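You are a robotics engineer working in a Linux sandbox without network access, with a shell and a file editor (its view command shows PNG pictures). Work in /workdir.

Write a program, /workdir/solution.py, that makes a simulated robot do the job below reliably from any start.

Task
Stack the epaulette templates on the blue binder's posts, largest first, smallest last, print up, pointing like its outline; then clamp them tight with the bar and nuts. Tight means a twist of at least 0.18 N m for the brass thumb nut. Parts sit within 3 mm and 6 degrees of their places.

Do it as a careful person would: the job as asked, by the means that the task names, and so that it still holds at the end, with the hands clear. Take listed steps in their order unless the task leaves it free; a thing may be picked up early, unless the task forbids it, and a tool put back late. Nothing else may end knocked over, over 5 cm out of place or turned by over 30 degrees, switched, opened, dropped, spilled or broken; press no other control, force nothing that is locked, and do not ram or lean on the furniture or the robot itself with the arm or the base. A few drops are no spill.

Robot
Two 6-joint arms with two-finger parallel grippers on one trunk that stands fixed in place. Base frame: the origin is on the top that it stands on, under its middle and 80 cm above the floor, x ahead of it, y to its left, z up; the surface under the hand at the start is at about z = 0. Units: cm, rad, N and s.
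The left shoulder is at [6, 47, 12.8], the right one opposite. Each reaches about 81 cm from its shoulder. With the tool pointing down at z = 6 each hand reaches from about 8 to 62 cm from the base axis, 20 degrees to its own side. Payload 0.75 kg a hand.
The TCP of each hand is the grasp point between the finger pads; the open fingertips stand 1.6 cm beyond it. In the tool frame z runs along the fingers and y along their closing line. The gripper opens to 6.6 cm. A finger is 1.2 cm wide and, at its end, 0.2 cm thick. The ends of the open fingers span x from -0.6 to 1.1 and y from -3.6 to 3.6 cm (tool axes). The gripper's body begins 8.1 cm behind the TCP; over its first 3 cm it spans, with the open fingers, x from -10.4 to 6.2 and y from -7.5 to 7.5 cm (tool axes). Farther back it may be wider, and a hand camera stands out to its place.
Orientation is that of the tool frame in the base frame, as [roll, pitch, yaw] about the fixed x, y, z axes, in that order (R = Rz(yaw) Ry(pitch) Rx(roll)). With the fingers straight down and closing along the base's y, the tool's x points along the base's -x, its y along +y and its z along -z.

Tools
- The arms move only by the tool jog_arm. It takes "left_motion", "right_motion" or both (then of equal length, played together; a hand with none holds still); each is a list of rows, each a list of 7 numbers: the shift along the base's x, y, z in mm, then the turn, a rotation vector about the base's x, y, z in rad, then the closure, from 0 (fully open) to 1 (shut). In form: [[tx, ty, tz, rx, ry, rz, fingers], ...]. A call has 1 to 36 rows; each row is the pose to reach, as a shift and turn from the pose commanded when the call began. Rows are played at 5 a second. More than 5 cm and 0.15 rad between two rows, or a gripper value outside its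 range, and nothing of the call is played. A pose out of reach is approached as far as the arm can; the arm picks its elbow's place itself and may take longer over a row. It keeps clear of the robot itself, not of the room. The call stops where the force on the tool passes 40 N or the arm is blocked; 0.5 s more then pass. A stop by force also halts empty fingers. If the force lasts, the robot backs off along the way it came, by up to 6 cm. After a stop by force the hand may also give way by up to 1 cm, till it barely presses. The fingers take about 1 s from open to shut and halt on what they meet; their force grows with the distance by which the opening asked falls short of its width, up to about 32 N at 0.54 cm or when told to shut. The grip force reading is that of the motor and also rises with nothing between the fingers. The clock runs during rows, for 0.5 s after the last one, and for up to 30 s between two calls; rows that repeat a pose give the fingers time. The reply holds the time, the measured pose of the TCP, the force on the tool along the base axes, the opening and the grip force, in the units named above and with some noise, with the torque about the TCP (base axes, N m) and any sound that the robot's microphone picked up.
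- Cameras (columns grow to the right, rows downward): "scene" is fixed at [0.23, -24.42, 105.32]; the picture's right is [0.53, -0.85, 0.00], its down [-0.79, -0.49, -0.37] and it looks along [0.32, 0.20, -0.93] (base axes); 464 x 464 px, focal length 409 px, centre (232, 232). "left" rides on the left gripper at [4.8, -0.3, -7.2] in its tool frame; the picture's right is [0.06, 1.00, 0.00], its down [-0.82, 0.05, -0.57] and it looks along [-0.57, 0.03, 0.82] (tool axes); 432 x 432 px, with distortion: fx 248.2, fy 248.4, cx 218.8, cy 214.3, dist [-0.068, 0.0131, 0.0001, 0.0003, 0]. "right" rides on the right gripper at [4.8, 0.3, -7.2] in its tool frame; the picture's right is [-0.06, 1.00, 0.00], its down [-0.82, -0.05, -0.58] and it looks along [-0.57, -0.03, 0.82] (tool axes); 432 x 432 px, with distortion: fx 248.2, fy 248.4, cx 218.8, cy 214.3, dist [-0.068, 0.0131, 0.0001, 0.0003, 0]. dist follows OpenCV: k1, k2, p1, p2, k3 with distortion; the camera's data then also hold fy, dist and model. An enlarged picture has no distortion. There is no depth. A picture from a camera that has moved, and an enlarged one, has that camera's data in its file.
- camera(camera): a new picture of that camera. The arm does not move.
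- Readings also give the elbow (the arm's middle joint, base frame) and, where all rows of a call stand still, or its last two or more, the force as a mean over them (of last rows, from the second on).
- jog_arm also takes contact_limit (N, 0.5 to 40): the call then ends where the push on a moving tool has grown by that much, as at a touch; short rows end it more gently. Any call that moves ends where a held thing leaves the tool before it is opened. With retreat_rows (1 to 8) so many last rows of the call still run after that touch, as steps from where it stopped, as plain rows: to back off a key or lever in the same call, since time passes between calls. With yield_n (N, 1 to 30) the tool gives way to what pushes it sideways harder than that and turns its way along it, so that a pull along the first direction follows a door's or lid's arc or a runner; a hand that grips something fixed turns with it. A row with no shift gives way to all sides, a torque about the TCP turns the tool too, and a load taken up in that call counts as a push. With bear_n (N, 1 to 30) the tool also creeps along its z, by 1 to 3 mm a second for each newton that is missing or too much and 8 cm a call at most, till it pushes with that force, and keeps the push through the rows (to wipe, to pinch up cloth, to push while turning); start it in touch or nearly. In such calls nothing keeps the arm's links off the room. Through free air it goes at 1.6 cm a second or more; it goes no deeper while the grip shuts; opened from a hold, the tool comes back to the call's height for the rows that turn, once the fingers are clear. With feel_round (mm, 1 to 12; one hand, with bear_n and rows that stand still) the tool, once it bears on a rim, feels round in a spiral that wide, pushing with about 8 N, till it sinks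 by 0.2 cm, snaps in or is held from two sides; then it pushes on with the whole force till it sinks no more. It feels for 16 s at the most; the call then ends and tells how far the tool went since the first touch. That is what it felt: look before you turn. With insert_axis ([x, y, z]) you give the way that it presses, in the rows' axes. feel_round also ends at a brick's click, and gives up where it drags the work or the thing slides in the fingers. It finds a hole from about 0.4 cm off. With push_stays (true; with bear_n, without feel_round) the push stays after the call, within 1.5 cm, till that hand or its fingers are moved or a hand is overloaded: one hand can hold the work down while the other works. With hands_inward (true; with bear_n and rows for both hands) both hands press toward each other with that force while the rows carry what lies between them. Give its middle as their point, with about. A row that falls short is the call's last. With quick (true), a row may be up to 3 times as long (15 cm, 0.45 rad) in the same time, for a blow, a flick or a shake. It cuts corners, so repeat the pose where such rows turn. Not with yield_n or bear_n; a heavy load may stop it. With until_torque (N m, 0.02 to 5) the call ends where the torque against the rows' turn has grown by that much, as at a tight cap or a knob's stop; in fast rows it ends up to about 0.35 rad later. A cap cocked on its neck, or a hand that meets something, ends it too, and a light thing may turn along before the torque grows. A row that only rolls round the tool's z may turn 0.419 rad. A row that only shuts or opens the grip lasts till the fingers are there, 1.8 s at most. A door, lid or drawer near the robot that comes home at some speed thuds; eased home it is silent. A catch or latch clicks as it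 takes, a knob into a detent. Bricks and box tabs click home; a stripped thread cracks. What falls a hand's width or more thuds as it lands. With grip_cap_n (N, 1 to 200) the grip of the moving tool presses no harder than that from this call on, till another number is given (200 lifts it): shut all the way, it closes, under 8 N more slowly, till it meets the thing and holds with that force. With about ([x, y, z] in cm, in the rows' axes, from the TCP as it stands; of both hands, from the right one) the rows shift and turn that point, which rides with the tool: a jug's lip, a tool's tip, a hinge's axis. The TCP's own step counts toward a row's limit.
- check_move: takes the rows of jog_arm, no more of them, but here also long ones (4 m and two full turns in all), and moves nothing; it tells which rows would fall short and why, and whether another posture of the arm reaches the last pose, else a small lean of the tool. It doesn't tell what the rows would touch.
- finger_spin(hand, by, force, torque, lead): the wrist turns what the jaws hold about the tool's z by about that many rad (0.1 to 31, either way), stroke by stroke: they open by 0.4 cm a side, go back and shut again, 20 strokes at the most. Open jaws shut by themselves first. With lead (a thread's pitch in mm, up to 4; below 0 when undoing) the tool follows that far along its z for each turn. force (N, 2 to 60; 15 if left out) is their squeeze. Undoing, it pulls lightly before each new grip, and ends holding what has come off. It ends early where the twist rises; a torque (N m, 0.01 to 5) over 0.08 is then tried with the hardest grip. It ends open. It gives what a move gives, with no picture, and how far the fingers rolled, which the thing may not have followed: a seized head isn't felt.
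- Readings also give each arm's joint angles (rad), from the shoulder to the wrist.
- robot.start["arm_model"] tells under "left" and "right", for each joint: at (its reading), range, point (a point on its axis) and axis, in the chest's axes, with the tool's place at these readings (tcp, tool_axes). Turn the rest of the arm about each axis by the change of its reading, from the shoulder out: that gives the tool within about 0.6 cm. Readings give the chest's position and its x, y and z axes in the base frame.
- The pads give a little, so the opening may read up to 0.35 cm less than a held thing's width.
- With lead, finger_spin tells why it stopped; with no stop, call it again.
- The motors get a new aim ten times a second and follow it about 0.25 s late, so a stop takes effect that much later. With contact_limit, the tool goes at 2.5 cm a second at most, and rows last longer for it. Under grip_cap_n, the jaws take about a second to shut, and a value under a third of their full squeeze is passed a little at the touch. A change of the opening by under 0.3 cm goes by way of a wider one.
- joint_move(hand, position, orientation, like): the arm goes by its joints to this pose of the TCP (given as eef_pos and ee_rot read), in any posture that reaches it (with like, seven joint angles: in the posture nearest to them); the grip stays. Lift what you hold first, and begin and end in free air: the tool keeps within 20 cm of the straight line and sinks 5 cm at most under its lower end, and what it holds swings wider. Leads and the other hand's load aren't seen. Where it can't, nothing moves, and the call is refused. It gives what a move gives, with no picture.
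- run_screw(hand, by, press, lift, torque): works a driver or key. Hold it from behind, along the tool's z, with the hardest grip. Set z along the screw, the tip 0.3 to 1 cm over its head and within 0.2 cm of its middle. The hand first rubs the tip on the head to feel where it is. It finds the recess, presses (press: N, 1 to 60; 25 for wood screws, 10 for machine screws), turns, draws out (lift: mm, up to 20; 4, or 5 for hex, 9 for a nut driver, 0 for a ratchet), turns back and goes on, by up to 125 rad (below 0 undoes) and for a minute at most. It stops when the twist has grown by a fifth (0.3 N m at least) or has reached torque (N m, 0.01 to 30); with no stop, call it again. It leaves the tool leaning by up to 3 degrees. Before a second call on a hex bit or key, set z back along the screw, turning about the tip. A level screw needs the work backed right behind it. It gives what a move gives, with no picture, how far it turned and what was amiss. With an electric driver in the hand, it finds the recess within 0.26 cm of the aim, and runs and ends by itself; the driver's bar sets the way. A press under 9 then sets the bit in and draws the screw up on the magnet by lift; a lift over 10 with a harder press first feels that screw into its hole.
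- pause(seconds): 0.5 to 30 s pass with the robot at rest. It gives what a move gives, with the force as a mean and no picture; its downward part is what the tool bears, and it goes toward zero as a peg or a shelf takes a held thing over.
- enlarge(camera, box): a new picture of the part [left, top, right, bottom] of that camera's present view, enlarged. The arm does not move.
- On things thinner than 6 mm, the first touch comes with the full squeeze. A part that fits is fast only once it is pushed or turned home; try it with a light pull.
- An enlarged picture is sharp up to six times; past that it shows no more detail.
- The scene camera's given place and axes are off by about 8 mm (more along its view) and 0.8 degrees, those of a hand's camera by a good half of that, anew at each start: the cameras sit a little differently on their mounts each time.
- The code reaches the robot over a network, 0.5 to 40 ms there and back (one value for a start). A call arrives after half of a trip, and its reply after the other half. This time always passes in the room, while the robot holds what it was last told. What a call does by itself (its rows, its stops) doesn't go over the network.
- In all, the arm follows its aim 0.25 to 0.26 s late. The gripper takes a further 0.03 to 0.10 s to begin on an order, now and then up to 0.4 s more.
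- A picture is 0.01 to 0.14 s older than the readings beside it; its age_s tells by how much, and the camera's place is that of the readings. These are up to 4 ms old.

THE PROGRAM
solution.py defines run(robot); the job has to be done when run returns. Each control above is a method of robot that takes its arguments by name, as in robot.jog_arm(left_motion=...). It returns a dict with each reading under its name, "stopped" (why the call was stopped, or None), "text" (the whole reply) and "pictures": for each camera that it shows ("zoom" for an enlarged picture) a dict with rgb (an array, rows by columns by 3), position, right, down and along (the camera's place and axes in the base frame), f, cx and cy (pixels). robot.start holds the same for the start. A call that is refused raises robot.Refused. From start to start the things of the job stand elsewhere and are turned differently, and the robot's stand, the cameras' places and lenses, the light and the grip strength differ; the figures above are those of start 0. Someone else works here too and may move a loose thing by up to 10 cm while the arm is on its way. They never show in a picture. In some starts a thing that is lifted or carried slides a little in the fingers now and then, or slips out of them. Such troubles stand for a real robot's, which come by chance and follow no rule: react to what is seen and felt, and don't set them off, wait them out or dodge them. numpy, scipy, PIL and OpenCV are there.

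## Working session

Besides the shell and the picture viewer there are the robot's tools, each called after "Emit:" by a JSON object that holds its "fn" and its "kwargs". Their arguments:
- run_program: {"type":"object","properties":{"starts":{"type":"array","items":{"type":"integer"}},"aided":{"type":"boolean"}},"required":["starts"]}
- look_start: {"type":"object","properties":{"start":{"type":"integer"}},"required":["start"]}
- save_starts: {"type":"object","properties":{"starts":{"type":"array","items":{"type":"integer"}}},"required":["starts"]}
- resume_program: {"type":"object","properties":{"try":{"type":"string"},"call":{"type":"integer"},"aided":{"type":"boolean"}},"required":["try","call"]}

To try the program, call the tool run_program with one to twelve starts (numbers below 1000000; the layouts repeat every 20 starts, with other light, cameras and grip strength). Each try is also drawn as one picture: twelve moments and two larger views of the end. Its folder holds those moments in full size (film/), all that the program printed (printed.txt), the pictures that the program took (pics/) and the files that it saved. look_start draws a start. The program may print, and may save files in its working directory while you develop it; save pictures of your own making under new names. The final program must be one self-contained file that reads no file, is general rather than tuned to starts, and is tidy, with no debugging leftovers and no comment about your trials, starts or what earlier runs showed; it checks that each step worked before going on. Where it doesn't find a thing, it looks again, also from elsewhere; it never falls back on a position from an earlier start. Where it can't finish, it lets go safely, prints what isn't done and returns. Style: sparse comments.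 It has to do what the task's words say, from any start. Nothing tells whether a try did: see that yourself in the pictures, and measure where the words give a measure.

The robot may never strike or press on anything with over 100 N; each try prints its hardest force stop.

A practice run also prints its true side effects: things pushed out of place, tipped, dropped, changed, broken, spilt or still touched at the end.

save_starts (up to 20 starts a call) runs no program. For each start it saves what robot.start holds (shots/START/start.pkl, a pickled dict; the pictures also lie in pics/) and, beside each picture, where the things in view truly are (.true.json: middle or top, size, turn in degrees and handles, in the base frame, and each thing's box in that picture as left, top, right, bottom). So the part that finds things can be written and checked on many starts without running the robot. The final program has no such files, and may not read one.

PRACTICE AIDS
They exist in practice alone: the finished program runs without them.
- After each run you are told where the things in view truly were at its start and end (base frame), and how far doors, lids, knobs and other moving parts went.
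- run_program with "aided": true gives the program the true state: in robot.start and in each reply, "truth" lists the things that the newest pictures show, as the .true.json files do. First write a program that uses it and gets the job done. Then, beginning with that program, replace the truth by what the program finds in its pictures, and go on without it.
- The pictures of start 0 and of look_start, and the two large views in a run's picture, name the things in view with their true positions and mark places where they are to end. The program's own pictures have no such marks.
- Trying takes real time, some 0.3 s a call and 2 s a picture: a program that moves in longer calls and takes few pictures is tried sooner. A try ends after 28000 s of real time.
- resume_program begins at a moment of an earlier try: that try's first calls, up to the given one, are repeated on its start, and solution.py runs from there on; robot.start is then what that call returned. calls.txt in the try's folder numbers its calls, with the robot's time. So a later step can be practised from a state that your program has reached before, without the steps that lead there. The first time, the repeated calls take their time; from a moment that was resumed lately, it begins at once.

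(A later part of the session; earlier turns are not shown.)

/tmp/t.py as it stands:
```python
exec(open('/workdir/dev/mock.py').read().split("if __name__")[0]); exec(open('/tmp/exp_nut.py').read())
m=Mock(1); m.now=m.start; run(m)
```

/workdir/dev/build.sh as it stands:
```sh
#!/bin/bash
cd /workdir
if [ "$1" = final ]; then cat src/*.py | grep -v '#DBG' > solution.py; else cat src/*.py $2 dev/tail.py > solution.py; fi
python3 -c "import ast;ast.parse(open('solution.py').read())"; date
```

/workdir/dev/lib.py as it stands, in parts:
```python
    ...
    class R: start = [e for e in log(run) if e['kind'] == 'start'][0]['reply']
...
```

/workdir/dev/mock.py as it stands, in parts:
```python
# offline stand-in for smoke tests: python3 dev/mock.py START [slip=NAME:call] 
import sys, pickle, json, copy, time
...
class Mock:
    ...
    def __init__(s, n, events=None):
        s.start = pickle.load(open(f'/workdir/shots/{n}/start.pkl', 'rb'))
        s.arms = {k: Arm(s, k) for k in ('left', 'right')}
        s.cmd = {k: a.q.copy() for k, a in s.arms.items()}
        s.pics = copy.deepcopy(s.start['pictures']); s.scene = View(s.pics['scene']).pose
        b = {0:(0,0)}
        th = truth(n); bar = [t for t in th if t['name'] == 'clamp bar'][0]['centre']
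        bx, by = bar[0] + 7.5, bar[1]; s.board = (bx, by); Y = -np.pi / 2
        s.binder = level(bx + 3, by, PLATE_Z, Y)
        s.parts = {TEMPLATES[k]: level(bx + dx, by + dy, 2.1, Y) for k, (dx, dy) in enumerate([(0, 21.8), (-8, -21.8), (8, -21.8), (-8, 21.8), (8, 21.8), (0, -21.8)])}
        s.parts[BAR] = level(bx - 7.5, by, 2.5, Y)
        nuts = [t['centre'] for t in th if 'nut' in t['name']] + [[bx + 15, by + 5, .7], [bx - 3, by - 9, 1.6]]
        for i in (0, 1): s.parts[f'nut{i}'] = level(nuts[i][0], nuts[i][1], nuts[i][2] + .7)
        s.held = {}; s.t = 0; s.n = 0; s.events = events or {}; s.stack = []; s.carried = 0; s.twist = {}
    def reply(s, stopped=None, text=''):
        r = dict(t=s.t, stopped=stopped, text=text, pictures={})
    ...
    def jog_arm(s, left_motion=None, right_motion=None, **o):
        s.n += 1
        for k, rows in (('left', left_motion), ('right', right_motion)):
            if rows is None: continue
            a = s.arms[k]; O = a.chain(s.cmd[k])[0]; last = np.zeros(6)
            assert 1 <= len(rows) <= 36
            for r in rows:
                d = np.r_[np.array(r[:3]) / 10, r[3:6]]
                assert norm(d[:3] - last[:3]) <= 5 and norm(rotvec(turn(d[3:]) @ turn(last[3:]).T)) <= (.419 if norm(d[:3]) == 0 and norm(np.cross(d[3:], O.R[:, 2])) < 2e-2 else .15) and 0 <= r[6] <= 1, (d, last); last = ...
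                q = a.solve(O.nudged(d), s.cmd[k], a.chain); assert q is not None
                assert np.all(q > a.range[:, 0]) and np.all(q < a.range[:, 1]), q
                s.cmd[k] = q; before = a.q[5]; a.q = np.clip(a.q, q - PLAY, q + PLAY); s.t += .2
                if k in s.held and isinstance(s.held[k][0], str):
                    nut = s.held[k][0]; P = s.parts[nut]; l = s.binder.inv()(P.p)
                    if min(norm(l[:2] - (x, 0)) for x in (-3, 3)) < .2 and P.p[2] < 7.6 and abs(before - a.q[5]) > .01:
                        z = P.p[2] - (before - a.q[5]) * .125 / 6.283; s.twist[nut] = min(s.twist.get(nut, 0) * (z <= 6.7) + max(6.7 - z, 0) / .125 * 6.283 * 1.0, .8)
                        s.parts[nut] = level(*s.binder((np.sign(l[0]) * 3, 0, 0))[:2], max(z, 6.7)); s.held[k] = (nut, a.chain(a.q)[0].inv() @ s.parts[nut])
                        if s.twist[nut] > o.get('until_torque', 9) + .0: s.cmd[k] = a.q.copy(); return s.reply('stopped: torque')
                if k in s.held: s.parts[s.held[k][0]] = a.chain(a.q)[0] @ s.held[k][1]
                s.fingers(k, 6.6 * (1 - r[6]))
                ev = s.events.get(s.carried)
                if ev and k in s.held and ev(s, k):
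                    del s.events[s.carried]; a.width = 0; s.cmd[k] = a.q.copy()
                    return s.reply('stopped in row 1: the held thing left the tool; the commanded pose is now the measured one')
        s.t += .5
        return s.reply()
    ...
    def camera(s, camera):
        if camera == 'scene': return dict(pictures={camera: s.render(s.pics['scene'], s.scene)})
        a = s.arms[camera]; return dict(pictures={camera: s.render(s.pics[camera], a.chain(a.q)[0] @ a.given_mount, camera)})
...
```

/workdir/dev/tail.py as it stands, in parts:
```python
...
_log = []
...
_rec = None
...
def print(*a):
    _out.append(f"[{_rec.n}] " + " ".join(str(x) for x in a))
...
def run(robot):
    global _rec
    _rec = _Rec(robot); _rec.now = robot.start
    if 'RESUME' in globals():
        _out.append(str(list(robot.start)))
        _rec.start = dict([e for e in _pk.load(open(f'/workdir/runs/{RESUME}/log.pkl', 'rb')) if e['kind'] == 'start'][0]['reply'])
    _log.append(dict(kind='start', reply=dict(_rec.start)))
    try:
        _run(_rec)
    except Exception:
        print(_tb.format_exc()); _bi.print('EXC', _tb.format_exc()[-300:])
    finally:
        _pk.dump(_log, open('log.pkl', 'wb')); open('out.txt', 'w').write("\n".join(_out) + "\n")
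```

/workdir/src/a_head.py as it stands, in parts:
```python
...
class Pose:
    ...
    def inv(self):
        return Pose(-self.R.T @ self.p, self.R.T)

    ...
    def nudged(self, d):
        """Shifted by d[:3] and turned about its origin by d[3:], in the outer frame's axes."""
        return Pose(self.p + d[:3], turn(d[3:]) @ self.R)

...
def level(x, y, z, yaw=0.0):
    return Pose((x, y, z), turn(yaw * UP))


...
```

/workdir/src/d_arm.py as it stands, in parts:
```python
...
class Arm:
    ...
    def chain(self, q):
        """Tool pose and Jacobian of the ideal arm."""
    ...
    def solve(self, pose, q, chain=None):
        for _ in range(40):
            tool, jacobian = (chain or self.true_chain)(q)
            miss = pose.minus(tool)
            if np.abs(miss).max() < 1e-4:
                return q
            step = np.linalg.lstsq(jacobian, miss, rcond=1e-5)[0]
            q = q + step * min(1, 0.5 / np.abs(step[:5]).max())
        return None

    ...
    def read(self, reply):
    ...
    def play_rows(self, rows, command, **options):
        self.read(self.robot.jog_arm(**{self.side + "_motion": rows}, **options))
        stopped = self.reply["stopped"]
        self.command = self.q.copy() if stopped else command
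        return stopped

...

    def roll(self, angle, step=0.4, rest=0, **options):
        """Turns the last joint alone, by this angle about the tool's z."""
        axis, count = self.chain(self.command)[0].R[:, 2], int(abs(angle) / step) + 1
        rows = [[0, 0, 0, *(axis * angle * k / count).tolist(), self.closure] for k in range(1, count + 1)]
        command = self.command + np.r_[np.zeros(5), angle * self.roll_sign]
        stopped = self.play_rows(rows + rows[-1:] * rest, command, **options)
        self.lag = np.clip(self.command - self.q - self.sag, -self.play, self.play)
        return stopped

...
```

```bash
cd /workdir && python3 - <<'E'
p='dev/mock.py'
s=open(p).read()
s=s.replace("O = a.chain(s.cmd[k])[0]; last","O = s.aim.get(k) or a.chain(s.cmd[k])[0]; last").replace("s.twist = {}\n","s.twist = {}; s.aim = {}\n")
s=s.replace("s.cmd[k] = q; before","s.aim[k] = O.nudged(d); s.cmd[k] = q; before").replace("s.cmd[k] = a.q.copy()","s.cmd[k] = a.q.copy(); s.aim[k] = None")
open(p,'w').write(s)
E
python3 /tmp/t.py 2>&1 | cut -c1-150 | tail -4
```

```text
    self.read(self.robot.jog_arm(**{self.side + "_motion": rows}, **options))
              ~~~~~~~~~~~~~~~~~~^^^^^^^^^^^^^^^^^^^^^^^^^^^^^^^^^^^^^^^^^^^^
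  File "<string>", line 54, in jog_arm
AssertionError: (array([ 0.  ,  0.  ,  0.  ,  0.06, -0.06,  5.39]), array([ 0.  ,  0.  ,  0.  ,  0.06, -0.05,  5.  ]))
```

Emit:
{"fn": "resume_program", "kwargs": {"try": "009_start1", "call": 207}}

```text
start 1: the program ran to its end; ended at 268 s after 0 calls; force stops 0; side effects: none; picture: runs/011_start1/film.png
truly, at the start (base frame, cm): epaulette template middle [31.5, 25.8, 1.9], turned -90.0 degrees; epaulette template middle [23.5, -17.8, 1.9], turned -90.0 degrees; epaulette template middle [39.5, -17.8, 1.9], turned -90.0 degrees; epaulette template middle [23.5, 25.8, 1.9], turned -90.0 degrees; epaulette template middle [39.5, 25.8, 1.9], turned -90.0 degrees; epaulette template middle [31.5, -17.8, 1.9], turned -90.0 degrees; clamp bar middle [24.0, 4.0, 2.1], turned -90.0 degrees; brass thumb nut middle [52.6, 11.5, 0.7], turned -157.0 degrees; brass thumb nut middle [20.2, -8.3, 1.6], turned -89.0 degrees; template binder middle [34.5, 4.0, 3.9], turned -90.0 degrees; template board middle [31.5, 4.0, 0.9], turned -90.0 degrees; iron pattern weight middle [24.0, 40.0, 2.4], turned 90.0 degrees; rubber stamp middle [43.0, 41.0, 3.9], turned 115.0 degrees; iron pattern weight middle [31.5, 44.5, 2.4], turned 90.0 degrees; pencil middle [60.0, 28.0, 0.4], turned 158.0 degrees; tape measure middle [57.4, -29.7, 0.8], its own corners [[62.9, -55.5, 1.2], [50.6, 6.6, 1.6], [50.6, 6.5, 0.0], [62.8, -54.4, 0.0]], 50% lying open
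truly, at the end (base frame, cm): epaulette template middle [34.6, 4.0, 2.3], turned -90.0 degrees; epaulette template middle [34.6, 3.9, 2.7], turned -90.0 degrees; epaulette template middle [34.6, 4.0, 3.1], turned -91.0 degrees; epaulette template middle [34.6, 4.0, 3.5], turned -90.0 degrees; epaulette template middle [34.6, 4.0, 3.9], turned -90.0 degrees; epaulette template middle [34.5, 4.0, 4.2], turned -90.0 degrees; clamp bar middle [34.5, 4.0, 4.8], turned -90.0 degrees; brass thumb nut middle [52.6, 11.5, 0.7], turned -157.0 degrees; brass thumb nut middle [20.2, -8.3, 1.6], turned -89.0 degrees; pen pot middle [25.0, 54.0, 4.9], turned 90.0 degrees; blank pattern card middle [31.2, -46.5, 0.1], turned 90.0 degrees; iron pattern weight middle [31.5, 44.5, 2.4], turned 90.0 degrees; iron pattern weight middle [24.0, 40.0, 2.4], turned 90.0 degrees; rubber stamp middle [43.0, 41.0, 3.9], turned 115.0 degrees; ink pad middle [42.0, 52.5, 0.8], turned 90.0 degrees; cuff tab pattern middle [53.5, -47.9, 0.1], turned 90.0 degrees
EXC t, "left"), Arm(robot, "right")]
                 ~~~^^^^^^^^^^^^^^^
  File "solution.py", line 393, in __init__
    self.given_mount = self.chain(self.q)[0].inv() @ View(start["pictures"][side]).pose
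                                                          ~~~~~~~~~~~~~~~~~^^^^^^
KeyError: 'left'
```

```bash
cd /workdir && python3 - <<'E'
p='/workdir/dev/tail.py'
s=open(p).read()
a=s.index("    if 'RESUME' in"); b=s.index("    _log.append(dict(kind='start'")
s=s[:a]+'''    if 'left' not in robot.start['pictures']:
        _rec.start = dict(robot.start, pictures={k: robot.camera(camera=k)['pictures'][k] for k in ('left', 'right', 'scene')})
'''+s[b:]
open(p,'w').write(s)
E
python3 - <<'E'
exec(open('/workdir/dev/mock.py').read().split("if __name__")[0])
np.set_printoptions(precision=5)
for n in (0,1,2):
  m=Mock(n); a=m.arms['left']; print(np.cross(a.axes[5],a.home.R[:,2]), a.home.inv()(a.pivots[5]), a.wrist, a.roll_sign)
E
```

```text
[-0.00001  0.00081  0.00001] [-0.00234 -0.00248 -9.50167] [ -0.01061  -0.00398 -19.97357] -1.0
[-0.00003  0.00078  0.00001] [ 0.00369 -0.00248 -9.50194] [ -0.00997   0.00017 -19.97423] -1.0
[0.00003 0.00081 0.00001] [ 0.00429 -0.0006  -9.50179] [ -0.00667   0.00102 -19.97397] -1.0
```

```bash
cd /workdir && python3 - <<'E'
p='src/d_arm.py'
s=open(p).read()
a=s.index("    def roll("); b=s.index("        stopped = self.play_rows(rows + rows[-1:] * rest, command")
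s=s[:a]+'''    def roll(self, angle, step=0.4, rest=0, **options):
        """Turns the tool about its own z, which takes the last joint alone."""
        origin, count = self.chain(self.command)[0], int(abs(angle) / step) + 1
        turns = np.outer(np.arange(1, count + 1) / count, origin.R[:, 2] * angle)
        rows = [[0, 0, 0, *row, self.closure] for row in turns.tolist()]
        command = self.command + np.r_[np.zeros(5), angle * self.roll_sign]
        command = self.solve(origin @ level(0, 0, 0, angle), command, self.chain)
'''+s[b:]
s=s.replace("np.abs(miss).max() < 1e-4","np.abs(miss).max() < 2e-5")
open(p,'w').write(s)
E
sed -i '/^RESUME/d' /tmp/exp_nut.py; dev/build.sh x /tmp/exp_nut.py;  python3 /tmp/t.py 2>&1 | cut -c1-150 | tail -2
```

```text
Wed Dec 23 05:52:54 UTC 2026
   twist t 233.2 roll -1.792 cmd -1.796 w 2.76 ff 32.0 [0. 0. 0.] [0.  0.  0.8] [34.45  0.96  7.37] None []
      mock: dropped nut1 [34.5  1.   6.7]
```

```bash
cd /workdir && wc -l src/*.py && cat src/a_head.py src/b_shapes.py
```

```text
   80 src/a_head.py
  112 src/b_shapes.py
  169 src/c_vision.py
  269 src/d_arm.py
  117 src/e_find.py
  319 src/f_job.py
 1066 total
"""Stack the epaulette templates on the binder's posts and clamp them with the bar and nuts.

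Lengths are in cm. A flat part's frame has its origin on the top face, midway between the holes,
with x toward the point and z up.
"""
from itertools import product

import cv2
import numpy as np
from scipy.ndimage import gaussian_filter1d, map_coordinates
from scipy.spatial.transform import Rotation

UP = np.array([0.0, 0.0, 1.0])
DOWN = np.diag([-1.0, 1.0, -1.0])

BOARD_Z, PAD_Z, PLATE_Z, POST_Z = 0.9, 1.7, 2.1, 6.9
HOLE_X = 3.0
SIZES = ["3XL", "2XL", "XL", "L", "M", "S"]
NUT_RADIUS, NUT_HEIGHT, NUT_BORE = 1.34, 1.4, 0.4
PITCH_MM = 1.25


class Trouble(Exception):
    """A step did not work."""


def turn(v):
    return cv2.Rodrigues(np.asarray(v, float))[0]


def rotvec(R):
    return Rotation.from_matrix(R).as_rotvec()


def norm(v):
    return float(np.linalg.norm(v))


class Pose:
    def __init__(self, p=(0, 0, 0), R=None):
        self.p = np.array(p, float)
        self.R = np.eye(3) if R is None else R

    def __matmul__(self, other):
        return Pose(self.R @ other.p + self.p, self.R @ other.R)

    def __call__(self, points):
        return np.asarray(points, float) @ self.R.T + self.p

    def inv(self):
        return Pose(-self.R.T @ self.p, self.R.T)

    def raised(self, dz):
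        return Pose(self.p + dz * UP, self.R)

    def nudged(self, d):
        """Shifted by d[:3] and turned about its origin by d[3:], in the outer frame's axes."""
        return Pose(self.p + d[:3], turn(d[3:]) @ self.R)

    def minus(self, other):
        return np.r_[self.p - other.p, rotvec(self.R @ other.R.T)]

    @property
    def yaw(self):
        return float(np.arctan2(self.R[1, 0], self.R[0, 0]))

    @property
    def tilt(self):
        return float(np.arccos(np.clip(self.R[2, 2], -1, 1)))


def level(x, y, z, yaw=0.0):
    return Pose((x, y, z), turn(yaw * UP))


def pointing_down(yaw, lean=0.0):
    """Tool axes with the camera looking toward yaw; leaning brings the camera overhead."""
    return turn(yaw * UP) @ turn((0, lean, 0)) @ DOWN


# ---------------------------------------------------------------- shapes

def polygon_edges(corners, step=0.25):
    points, normals = [], []
    for a, b in zip(corners, np.roll(corners, -1, 0)):
        length = norm(b - a)
        d = (b - a) / length
        for s in np.linspace(step, length - step, int(length / step) - 1):
            points.append([*(a + s * d), 0])
            normals.append([d[1], -d[0], 0])
    return np.array(points), np.array(normals)


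def circle_edges(x, radius, count, z=0.0):
    a = np.arange(count) * 2 * np.pi / count
    normals = np.c_[np.cos(a), np.sin(a), 0 * a]
    return radius * normals + (x, 0, z), normals


def pentagon(back, shoulder, tip, back_half, shoulder_half):
    return np.array([[back, -back_half], [shoulder, -shoulder_half], [tip, 0],
                     [shoulder, shoulder_half], [back, back_half]])


def rectangle(x, y):
    return np.array([[-x, -y], [x, -y], [x, y], [-x, y]])


def inset(corners, by):
    d = np.roll(corners, -1, 0) - corners
    inward = np.c_[-d[:, 1], d[:, 0]] / np.linalg.norm(d, axis=1)[:, None]
    before = np.roll(inward, 1, 0)
    return corners + by * (inward + before) / (1 + (inward * before).sum(1))[:, None]


class Shape:
    """Edge points of a flat face. The colour mix falls along the normals, or peaks on a line that wide."""

    def __init__(self, name, corners, mix, thickness=0.0, hole=0.0, line=0.0, shiny=False):
        self.name, self.corners, self.mix = name, corners, np.float32(mix)
        self.thickness, self.line, self.shiny = thickness, line, shiny
        self.points, self.normals = polygon_edges(corners)
        for x in (-HOLE_X, HOLE_X) if hole else ():
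            points, normals = circle_edges(x, hole, 20)
            self.points, self.normals = np.r_[self.points, points], np.r_[self.normals, -normals]
        self.tangents = np.cross(UP, self.normals)
        self.width = float(np.interp(0, corners[:2, 0], -2 * corners[:2, 1]))

    def tone(self, view, pose):
        return view.rgb @ self.mix


class Nut:
    """The nut's face. It mirrors the light, so any change of colour counts as its edge."""
    name, width, thickness, line, shiny = "thumb nut", 2 * NUT_RADIUS, NUT_HEIGHT, 0.0, False

    def __init__(self):
        (rim, outward), (bore, inward) = circle_edges(0, NUT_RADIUS, 40), circle_edges(0, NUT_BORE, 24)
        self.points, self.normals = np.r_[rim, bore], np.r_[outward, -inward]
        self.tangents = np.cross(UP, self.normals)
        self.face = np.r_[circle_edges(0, 0.75, 16)[0], circle_edges(0, 1.0, 16)[0]]

    def colour(self, view, pose):
        return np.median(view.colours(pose(self.face)), 0)

    def tone(self, view, pose):
        return 70 * np.log(view.rgb + 25)


def template_shape(k):
    half, side = 6.9 - 0.3 * k, 2.75 - 0.15 * k
    corners = pentagon(-half, half - 1.8, half, side, side - 0.3)
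    shape = Shape(f"template {SIZES[k]}", corners, (0, 1, 0), 0.4, 0.45)
    shape.border = Shape("printed border", inset(corners, 0.305), (-0.6, -0.6, 0), line=0.04)
    return shape


PLATE = Shape("binder", rectangle(8, 4), (-1, 0, 1))
OUTLINE = Shape("binder outline", pentagon(-7.31, 5.47, 7.25, 3.22, 2.91), (1, 0, 0), line=0.22)
TEMPLATES = [template_shape(k) for k in range(len(SIZES))]
BAR = Shape("clamp bar", rectangle(4.7, 1.3), (-0.5, 0, 1), 0.8, 0.46, shiny=True)
NUT = Nut()

TIP_X, TIP_HALF, TIP_Z = 0.33, 0.5, 1.645


def finger_contour(width, side):
    """Corners of a finger as the hand's camera sees it, in the tool frame."""
    corners = np.array([[1.36, 1.31, -1], [0.825, 0.165, TIP_Z], [0.825, 0, TIP_Z],
                        [-0.17, 0, TIP_Z], [-1.09, 0.25, -1]])
    return (corners + (0, width / 2, 0)) * (1, side, 1)


class Fingers:
    line, shiny = 0.0, False

    def __init__(self, width):
        points, normals, tangents = [], [], []
        for side in (-1, 1):
            c = finger_contour(width, side)
            for a, b, inward, spots in ((c[0], c[1], (-1, 0, 0), np.linspace(0, 0.9, 12)),
                                        (c[2], c[3], (0, side, 0), np.linspace(0.25, 0.75, 6)),
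                                        (c[3], c[4], (0, side, 0), np.linspace(0.1, 1, 12))):
                points += [a + s * (b - a) for s in spots]
                normals += [inward] * len(spots)
                tangents += [(b - a) / norm(b - a)] * len(spots)
        self.points, self.normals, self.tangents = np.array(points), np.array(normals, float), np.array(tangents)

    def tone(self, view, pose):
        return view.rgb.mean(2)
```

```bash
cd /workdir && cat src/c_vision.py src/d_arm.py
```

```text
# ---------------------------------------------------------------- pictures

class Fit:
    def __init__(self, pose, covariance, support, seen):
        self.pose, self.covariance = pose, covariance
        self.support, self.seen = support, seen

    def good(self, support=0.7, seen=0.5):
        return self.support >= support and self.seen >= seen


class View:
    """A picture with the pose of its camera."""

    def __init__(self, picture, pose=None):
        self.rgb = np.asarray(picture["rgb"], np.float32)
        if pose is None:
            axes = np.array([picture["right"], picture["down"], picture["along"]], float).T
            pose = Pose(picture["position"], Rotation.from_matrix(axes).as_matrix())
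        self.pose = pose
        self.focal = np.array([picture["f"], picture.get("fy") or picture["f"]], float)
        self.centre = np.array([picture["cx"], picture["cy"]]) - 0.5
        self.dist = picture["dist"] if picture.get("dist") is not None else np.zeros(5)
        self.clear = np.zeros(self.rgb.shape[:2], np.uint8)
        self.clear[3:-3, 3:-3] = 1

    def project(self, points):
        c = (np.asarray(points, float) - self.pose.p) @ self.pose.R
        xy = np.clip(c[..., :2] / np.maximum(c[..., 2:], 0.1), -2, 2)
        x, y = xy[..., 0], xy[..., 1]
        k1, k2, p1, p2, k3 = self.dist
        r = x * x + y * y
        g = 1 + r * (k1 + r * (k2 + r * k3))
        bent = np.stack([x * g + 2 * p1 * x * y + p2 * (r + 2 * x * x),
                         y * g + p1 * (r + 2 * y * y) + 2 * p2 * x * y], -1)
        return bent * self.focal + self.centre

    def hide(self, points):
        cv2.fillConvexPoly(self.clear, cv2.convexHull(np.round(self.project(points)).astype(np.int32)), 0)

    def hide_fingers(self, tool, width):
        for side in (-1, 1):
            c = finger_contour(width - 0.2, side)
            self.hide(tool(np.r_[c + (0.1, 0, 0), [c[1] + 2.5 * (c[0] - c[1]), c[3] + 4.2 * (c[4] - c[3]),
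                                                   (0, 9 * side, -4)]]))

    def shows(self, uv):
        return map_coordinates(self.clear, [uv[..., 1], uv[..., 0]], order=0) > 0

    def colours(self, points):
        uv = self.project(points)
        uv = uv[self.shows(uv)].astype(np.float32)
        return cv2.remap(self.rgb, uv[None], None, cv2.INTER_LINEAR)[0] if len(uv) else np.zeros((1, 3), np.float32)

    def flatten(self, low, high, z, scale):
        """The plane at height z as a picture (columns along x, rows along y), and where it is in view."""
        x, y = np.meshgrid(np.arange(low[0], high[0], 1 / scale), np.arange(low[1], high[1], 1 / scale))
        uv = self.project(np.dstack([x, y, 0 * x + z])).astype(np.float32)
        shrink = self.focal[0] / norm(self.pose.p - (x.mean(), y.mean(), z)) / scale
        rgb = cv2.GaussianBlur(self.rgb, (0, 0), 0.4 * shrink) if shrink > 1.3 else self.rgb
        return (cv2.remap(rgb, uv[..., 0], uv[..., 1], cv2.INTER_LINEAR, borderMode=cv2.BORDER_REPLICATE),
                cv2.remap(self.clear, uv[..., 0], uv[..., 1], cv2.INTER_NEAREST).astype(np.float32))

    def match(self, shape, centre, reach, heights, yaws, scale=10, count=1):
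        """The best (score, pose) pairs for the shape lying level within reach of centre."""
        size = int(np.linalg.norm(shape.points, axis=1).max() * scale) + 2
        low = np.asarray(centre[:2]) - reach - size / scale
        high = np.asarray(centre[:2]) + reach + (size + 1) / scale
        best, choice, choices = -1.0, 0, []
        for z in heights:
            rgb, clear = self.flatten(low, high, z, scale)
            grey, floor = rgb @ shape.mix, 2 + 0.03 * cv2.blur(rgb.mean(2), (9, 9))
            if shape.line:
                ridge = cv2.GaussianBlur(grey, (0, 0), 1.2) - cv2.GaussianBlur(grey, (0, 0), 3)
                fields = [clear * ridge / (np.abs(ridge) + floor)]
            else:
                grey = cv2.GaussianBlur(grey, (0, 0), 0.9)
                fields = [-cv2.Sobel(grey, cv2.CV_32F, a, 1 - a, scale=0.25) for a in (1, 0)]
                gain = clear / (np.hypot(*fields) + 2 * floor)
                fields = [f * gain for f in fields]
            for yaw in yaws:
                R = turn(yaw * UP)
                col, row = np.round((shape.points @ R.T)[:, :2] * scale + size).astype(int).T
                score = 0
                for field, weights in zip(fields, [1.0] if shape.line else (shape.normals @ R.T).T):
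                    kernel = np.zeros((2 * size + 1, 2 * size + 1), np.float32)
                    np.add.at(kernel, (row, col), weights / len(row))
                    score = score + cv2.matchTemplate(field, kernel, cv2.TM_CCORR)
                choice, best = np.where(score > best, len(choices), choice), np.maximum(score, best)
                choices.append((z, yaw))
        found = []
        for _ in range(count):
            _, top, _, spot = cv2.minMaxLoc(best)
            found.append((top, level(*(low + (np.array(spot) + size) / scale), *choices[choice[spot[::-1]]])))
            cv2.circle(best, spot, int(2.4 * scale), -1.0, -1)
        return found

    def edges(self, grey, points, normals, tangents, reach, line):
        """For each model point the nearby image edge: its place, its normal and its contrast."""
        uv = self.project(points)
        along = self.project(points + 0.01 * tangents) - uv
        along /= np.linalg.norm(along, axis=1)[:, None] + 1e-12
        across = np.c_[along[:, 1], -along[:, 0]]
        stretch = 100 * (across * (self.project(points + 0.01 * normals) - uv)).sum(1)
        across *= np.sign(stretch)[:, None]
        s = np.arange(-reach - 6, reach + 6.01, 0.25)
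        spots = uv[:, None, None] + s[:, None, None] * across[:, None, None] \
            + np.arange(-1, 2)[:, None] * along[:, None, None]
        profiles = np.array([map_coordinates(layer, [spots[..., 1], spots[..., 0]], order=1, mode="nearest").mean(2)
                             for layer in np.atleast_3d(grey).transpose(2, 0, 1)])
        profile = profiles[0]
        if len(profiles) > 1:
            response = np.linalg.norm(gaussian_filter1d(profiles, 3, order=1), axis=0) * 10
        elif line:
            sigma = max(3.5, 2 * line * np.median(np.abs(stretch)))
            smooth, side = gaussian_filter1d(profile, sigma), int(2.6 * sigma)
            ridge = smooth - np.maximum(np.roll(smooth, side, 1), np.roll(smooth, -side, 1))
            response = 2 * np.minimum(-gaussian_filter1d(profile, sigma, order=2) * sigma ** 2, ridge)
        else:
            response = -gaussian_filter1d(profile, 3, order=1) * 10
        before, here, after = response[:, 23:-25], response[:, 24:-24], response[:, 25:-23]
        s = s[24:-24]
        rank = here * (here >= before) * (here > after) / (1 + (s / reach) ** 2)
        i = np.arange(len(uv)), rank.argmax(1)
        offset = s[i[1]] + 0.125 * (before[i] - after[i]) / np.minimum(before[i] - 2 * here[i] + after[i], -1e-6)
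        found = rank[i] > 0
        return uv + (offset * found)[:, None] * across, across, here[i] * found

    def fit(self, shape, guess, slack=(0.5, 0.05), reaches=(6, 4, 2.5, 2)):
        """Pose of the shape from its edges; slack is how far the guess may be off, in cm and rad."""
        grey = shape.tone(self, guess)
        prior = np.diag(np.repeat(slack, 3) ** -2.0 if len(slack) == 2 else np.asarray(slack) ** -2.0)
        pose, usable = guess, np.ones(len(shape.points), bool)
        if shape.shiny:
            sight = guess.inv()(self.pose.p) - shape.points
            usable = (sight * shape.normals).sum(1) < 0.04 * sight[:, 2]
        for reach in reaches:
            shown = self.shows(self.project(pose(shape.points))) & usable
            if shown.sum() < 12:
                return Fit(guess, np.linalg.inv(prior), 0.0, 0.0)
            points = shape.points[shown]
            target, across, contrast = self.edges(grey, pose(points), shape.normals[shown] @ pose.R.T,
                                                  shape.tangents[shown] @ pose.R.T, reach, shape.line)
            sharp = contrast > max(5.0, 0.2 * np.percentile(contrast, 75))

            def misses(at):
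                return ((self.project(at(points)) - target) * across).sum(1)

            for spread in np.geomspace(reach / 2, max(reach / 7, 0.3), 5):
                miss = misses(pose)
                jacobian = np.array([misses(pose.nudged(d)) - miss for d in 1e-4 * np.eye(6)]).T / 1e-4
                weight = sharp / (1 + (miss / spread) ** 2) ** 2 / max(spread, 0.5) ** 2
                information = jacobian.T @ (weight[:, None] * jacobian) + prior
                pull = jacobian.T @ (weight * miss) + prior @ pose.minus(guess)
                pose = pose.nudged(-np.linalg.solve(information, pull))
        support = np.mean(sharp & (np.abs(misses(pose)) < 0.4 * reaches[-1]))
        return Fit(pose, np.linalg.inv(information), float(support), shown.sum() / usable.sum())

    def best_fit(self, shape, guesses, slack, reaches=(7, 4, 2.5, 2), enough=0.93):
        best = None
        for guess in guesses:
            fit = self.fit(shape, guess, slack, reaches)
            if best is None or fit.support * (fit.seen > 0.4) > best.support * (best.seen > 0.4) + 0.02:
                best = fit
            if best.good(enough):
                break
        return best


# ---------------------------------------------------------------- arms

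JOINTS = [0, 1, 3, 4, 5, 6]
MAX_SPAN = 58.0
MAX_SAG = 0.05
# How far friction lets each joint trail its command, and how uncertain a small step of it is.
PLAY = np.array([0.004, 0.012, 0.006, 0.003, 0.0025, 0.004])
JERK = np.array([0.0012, 0.003, 0.003, 0.002, 0.002, 0.002])
# Spread of an arm's unknown errors: joint zeros, sag, base pose, camera mount.
ERROR_SPREAD = np.r_[np.radians([0.9, 0.4, 0.4, 2.5, 1.6, 3.2]), [0.003] * 4,
                     [0.35] * 3, [0.004] * 3, [0.4] * 3, [0.007] * 3]


class Arm:
    """One arm: its kinematics with calibrated errors, and moves that allow for joint friction."""

    def __init__(self, robot, side):
        self.robot, self.side, self.sign = robot, side, 1 if side == "left" else -1
        start, model = robot.start, robot.start["arm_model"][side]
        chest = Pose(start["chest position"], np.array(start["chest axes"], float).T)
        self.zero, self.range = np.array(model["at"])[JOINTS], np.array(model["range"])[JOINTS]
        self.pivots = chest(np.array(model["point"])[JOINTS])
        self.axes = np.array(model["axis"])[JOINTS] @ chest.R.T
        self.axes /= np.linalg.norm(self.axes, axis=1)[:, None]
        self.home = chest @ Pose(model["tcp"], Rotation.from_matrix(np.array(model["tool_axes"]).T).as_matrix())
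        self.roll_sign = np.sign(self.axes[5] @ self.home.R[:, 2])
        self.wrist = self.home.inv()(self.pivots[4])
        self.error = np.zeros(len(ERROR_SPREAD))
        self.play, self.lag = PLAY.copy(), np.zeros(6)
        self.closure = 0.0
        self.read(start)
        self.given_mount = self.chain(self.q)[0].inv() @ View(start["pictures"][side]).pose
        self.command, self.sag = self.q.copy(), np.zeros(6)

    def anchor(self):
        """Commands the pose just read, so that the command is known from here on."""
        side, reply = self.side, self.reply
        self.command = self.q.copy()
        self.read(self.robot.joint_move(hand=side, position=reply[side + "_eef_pos"],
                                        orientation=reply[side + "_ee_rot"], like=reply[side + "_joint angles"]))
        print("anchor", (self.command - self.q) * 1000, self.reply["stopped"])  #DBG

    def chain(self, q):
        """Tool pose and Jacobian of the ideal arm."""
        link, axes, pivots = Pose(), [], []
        for axis, pivot, angle in zip(self.axes, self.pivots, q - self.zero):
            axes.append(link.R @ axis)
            pivots.append(link(pivot))
            R = turn(axis * angle)
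            link = link @ Pose(pivot - R @ pivot, R)
        tool = link @ self.home
        return tool, np.r_[np.cross(axes, tool.p - np.array(pivots)).T, np.array(axes).T]

    def true_chain(self, q, error=None):
        error = self.error if error is None else error
        q = q + error[:6]
        q[1:5] += error[6:10] * self.chain(q)[1][2, 1:5] / 30
        tool, jacobian = self.chain(q)
        return Pose(self.pivots[1]).nudged(error[10:16]) @ Pose(-self.pivots[1]) @ tool, jacobian

    def mount(self, error=None):
        return self.given_mount.nudged((self.error if error is None else error)[16:])

    @property
    def tool(self):
        return self.true_chain(self.q)[0]

    def solve(self, pose, q, chain=None):
        for _ in range(40):
            tool, jacobian = (chain or self.true_chain)(q)
            miss = pose.minus(tool)
            if np.abs(miss).max() < 2e-5:
                return q
            step = np.linalg.lstsq(jacobian, miss, rcond=1e-5)[0]
            q = q + step * min(1, 0.5 / np.abs(step[:5]).max())
        return None

    def span(self, pose):
        return norm(pose(self.wrist) - self.pivots[1])

    def posture(self, pose, margin=0.06):
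        """Elbow-up joint angles for this tool pose, or None where it is out of reach."""
        if self.span(pose) > MAX_SPAN + 1.5:
            return None
        out = pose(self.wrist) - self.pivots[1]
        q = np.array([np.arctan2(out[1], out[0]) * self.axes[0, 2], 0.2, 1.4, 0, 1.5, 0])
        tool, jacobian = self.true_chain(q)
        q[5] = rotvec(pose.R @ tool.R.T) @ jacobian[3:, 5]
        q = self.solve(pose, q)
        if q is None:
            return None
        q[5] = (q[5] + np.pi) % (2 * np.pi) - np.pi
        return q if np.all((q > self.range[:, 0] + margin) & (q < self.range[:, 1] - margin)) else None

    def reaches(self, *poses):
        return all(self.span(pose) < MAX_SPAN and self.posture(pose, 0.15) is not None for pose in poses)

    def read(self, reply):
        side = self.side
        tool = Pose(reply[side + "_eef_pos"], Rotation.from_euler("xyz", reply[side + "_ee_rot"]).as_matrix())
        angles = np.array(reply[side + "_joint angles"])[JOINTS]
        q = self.solve(tool, angles, self.chain)
        self.q = angles if q is None else q
        self.width, self.force = reply[side + "_width"], np.array(reply[side + "_force"])
        self.reply = reply

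    def play_rows(self, rows, command, **options):
        self.read(self.robot.jog_arm(**{self.side + "_motion": rows}, **options))
        stopped = self.reply["stopped"]
        self.command = self.q.copy() if stopped else command
        return stopped

    def follow(self, path, rest=0, **options):
        """Plays joint angles. Each joint's command leads it by its friction lag, on the side it moves to."""
        start, lag, last, rows = self.q, self.lag.copy(), self.q.copy(), []
        origin = self.chain(self.command)[0]
        for q in path:
            moves = np.abs(q - last) > 0.0007
            lag[moves] = (np.sign(q - last) * self.play)[moves]
            last[moves] = q[moves]
            d = self.chain(last + lag + self.sag)[0].minus(origin)
            rows.append([*(10 * d[:3]).tolist(), *d[3:].tolist(), self.closure])
        if len(rows) == 1 and rest > 1:
            rows.insert(0, [0.6 * value for value in rows[0][:6]] + [self.closure])
        stopped = self.play_rows(rows + rows[-1:] * rest, last + lag + self.sag, **options)
        if stopped:
            self.lag = np.zeros(6)
            return stopped
        short = np.where(np.abs(last - start) < 0.05, last - self.q, 0)
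        if rest > 1 and np.abs(last - start).max() < 0.05 and norm(self.force) < 8:
            learnt = self.play + 0.12 * np.sign(lag) * short * (lag * self.lag < 0)
            self.play = np.clip(learnt, 0.5 * PLAY, 1.8 * PLAY)
        self.lag = np.clip(lag + short, -self.play, self.play)
        self.sag = np.clip(self.command - self.q - self.lag, -MAX_SAG, MAX_SAG)
        return None

    def roll(self, angle, step=0.4, rest=0, **options):
        """Turns the tool about its own z, which takes the last joint alone."""
        origin, count = self.chain(self.command)[0], int(abs(angle) / step) + 1
        turns = np.outer(np.arange(1, count + 1) / count, origin.R[:, 2] * angle)
        rows = [[0, 0, 0, *row, self.closure] for row in turns.tolist()]
        command = self.command + np.r_[np.zeros(5), angle * self.roll_sign]
        command = self.solve(origin @ level(0, 0, 0, angle), command, self.chain)
        stopped = self.play_rows(rows + rows[-1:] * rest, command, **options)
        self.lag = np.clip(self.command - self.q - self.sag, -self.play, self.play)
        return stopped

    def line(self, pose, step=3.0):
        """Joint path that takes the tool straight to the pose."""
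        goal = self.posture(pose)
        if goal is None:
            raise Trouble(f"the {self.side} hand cannot reach {np.round(pose.p, 1)}")
        here, path = self.tool, []
        d = pose.minus(here)
        swing = max(norm(d[3:]), abs(goal[5] - self.q[5]) - abs(goal[0] - self.q[0]))
        count = int(max(norm(d[:3]) / step, swing / 0.1)) + 1
        for s in np.arange(1, count + 1) / count:
            q = self.q + s * (goal - self.q)
            straight = self.solve(Pose(here.p + s * d[:3], self.true_chain(q)[0].R), q)
            path.append(q if straight is None else straight)
        return path

    def move(self, pose, step=3.0, rest=0, **options):
        path = self.line(pose, step)
        while path:
            stopped = self.follow(path[:30], rest if len(path) <= 30 else 0, **options)
            if stopped:
                return stopped
            path = path[30:]
        return None

    def go(self, pose, **options):
        stopped = self.move(pose, **options)
        if stopped:
            raise Trouble(f"the {self.side} arm was {stopped}")

    def step(self, pose, point=(0, 0, 0), weights=(1, 1, 1, 4, 4, 4), within=0.0):
        """A small step toward the pose, by those joints that will bring the tool's point nearest."""
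        tool, jacobian = self.true_chain(self.q)
        arm = tool.R @ point
        jacobian = np.r_[jacobian[:3] + np.cross(jacobian[3:].T, arm).T, jacobian[3:]] * np.c_[list(weights)]
        miss = (pose @ Pose(point)).minus(tool @ Pose(point)) * weights
        best, change = norm(miss) ** 2, None
        if norm(miss) < within:
            return False
        for free in map(np.array, product((False, True), repeat=6)):
            dq = np.zeros(6)
            dq[free] = np.linalg.lstsq(jacobian[:, free], miss, rcond=1e-4)[0] if free.any() else 0
            doubt = free * JERK * np.where(dq * self.lag < 0, 1.5, 1) + 0.05 * np.abs(dq)
            cost = norm(jacobian @ dq - miss) ** 2 + norm(jacobian * doubt) ** 2
            if cost < best - 1e-9:
                best, change = cost, dq
        if change is None:
            return False
        if np.abs(change).max() > 0.06:
            self.go(pose, step=1.0, rest=2)
        elif self.follow([self.q + change], 2):
            raise Trouble(f"the {self.side} arm was {self.reply['stopped']}")
        return True

    def settle(self, pose, within, tries=4, **options):
        for _ in range(tries):
            if not self.step(pose, within=within, **options):
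                break
            print("    trim", (self.tool.minus(pose) * np.repeat([10, 57.3], 3)).round(1), self.force)  #DBG

    def aim_width(self, width):
        """Sets the opening that the fingers take during the next move."""
        self.closure = float(np.clip(1 - width / 6.6, 0, 1))

    def grip(self, width, rest=1, **options):
        self.aim_width(width)
        return self.roll(0.0, rest=rest, **options)

    def look(self):
        picture = self.robot.camera(camera=self.side)["pictures"][self.side]
        tool = self.tool
        view = View(picture, tool @ self.mount())
        view.hide_fingers(tool, self.width)
        return view


class Calibration:
    """Least-squares estimate of both arms' errors and the binder's pose from pictures."""

    def __init__(self, arms, binder):
        self.arms, self.first = arms, binder
        self.offset, self.sightings = np.zeros(3), []

    def binder(self, offset=None):
        x, y, yaw = self.offset if offset is None else offset
        return self.first.nudged(np.array([x, y, 0, 0, 0, yaw]))

    def add_binder(self, arm, view, fit):
        q, seen = arm.q.copy(), view.pose.inv() @ fit.pose

        def miss(error, offset):
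            return (arm.true_chain(q, error)[0] @ arm.mount(error) @ seen).minus(self.binder(offset))

        self.add(arm, miss, fit.covariance + np.diag(np.repeat([0.025, 0.002], 3) ** 2))

    def add_fingers(self, arm, view, fit):
        seen, axes = view.pose.inv() @ fit.pose, np.kron(np.eye(2), fit.pose.R)

        def miss(error, offset):
            return (arm.mount(error) @ seen).minus(Pose())

        self.add(arm, miss, axes.T @ fit.covariance @ axes + np.diag(np.repeat([0.03, 0.01], 3) ** 2))

    def add(self, arm, miss, covariance):
        self.sightings.append((self.arms.index(arm), miss, np.linalg.inv(np.linalg.cholesky(covariance))))
        n = len(ERROR_SPREAD)
        prior = np.diag(np.r_[2.0, 2.0, 0.2, ERROR_SPREAD, ERROR_SPREAD] ** -2.0)
        x = np.concatenate([self.offset] + [a.error for a in self.arms])
        for _ in range(3 if len(self.sightings) < 16 else 1):
            information, pull = prior.copy(), prior @ x
            for k, misses, whiten in self.sightings:
                own = np.r_[0:3, 3 + k * n:3 + (k + 1) * n]
                values = np.array([misses(y[3:], y[:3]) for y in x[own] + 1e-5 * np.eye(n + 4, n + 3, -1)]) @ whiten.T
                jacobian = (values[1:] - values[0]) / 1e-5
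                weight = 1 / max(1.0, norm(values[0]) / 5) if misses is not miss else 1.0
                information[np.ix_(own, own)] += weight * jacobian @ jacobian.T
                pull[own] += weight * jacobian @ values[0]
            x = x - np.linalg.solve(information, pull)
        self.offset = x[:3]
        for k, a in enumerate(self.arms):
            a.error = x[3 + k * n:3 + (k + 1) * n]
```

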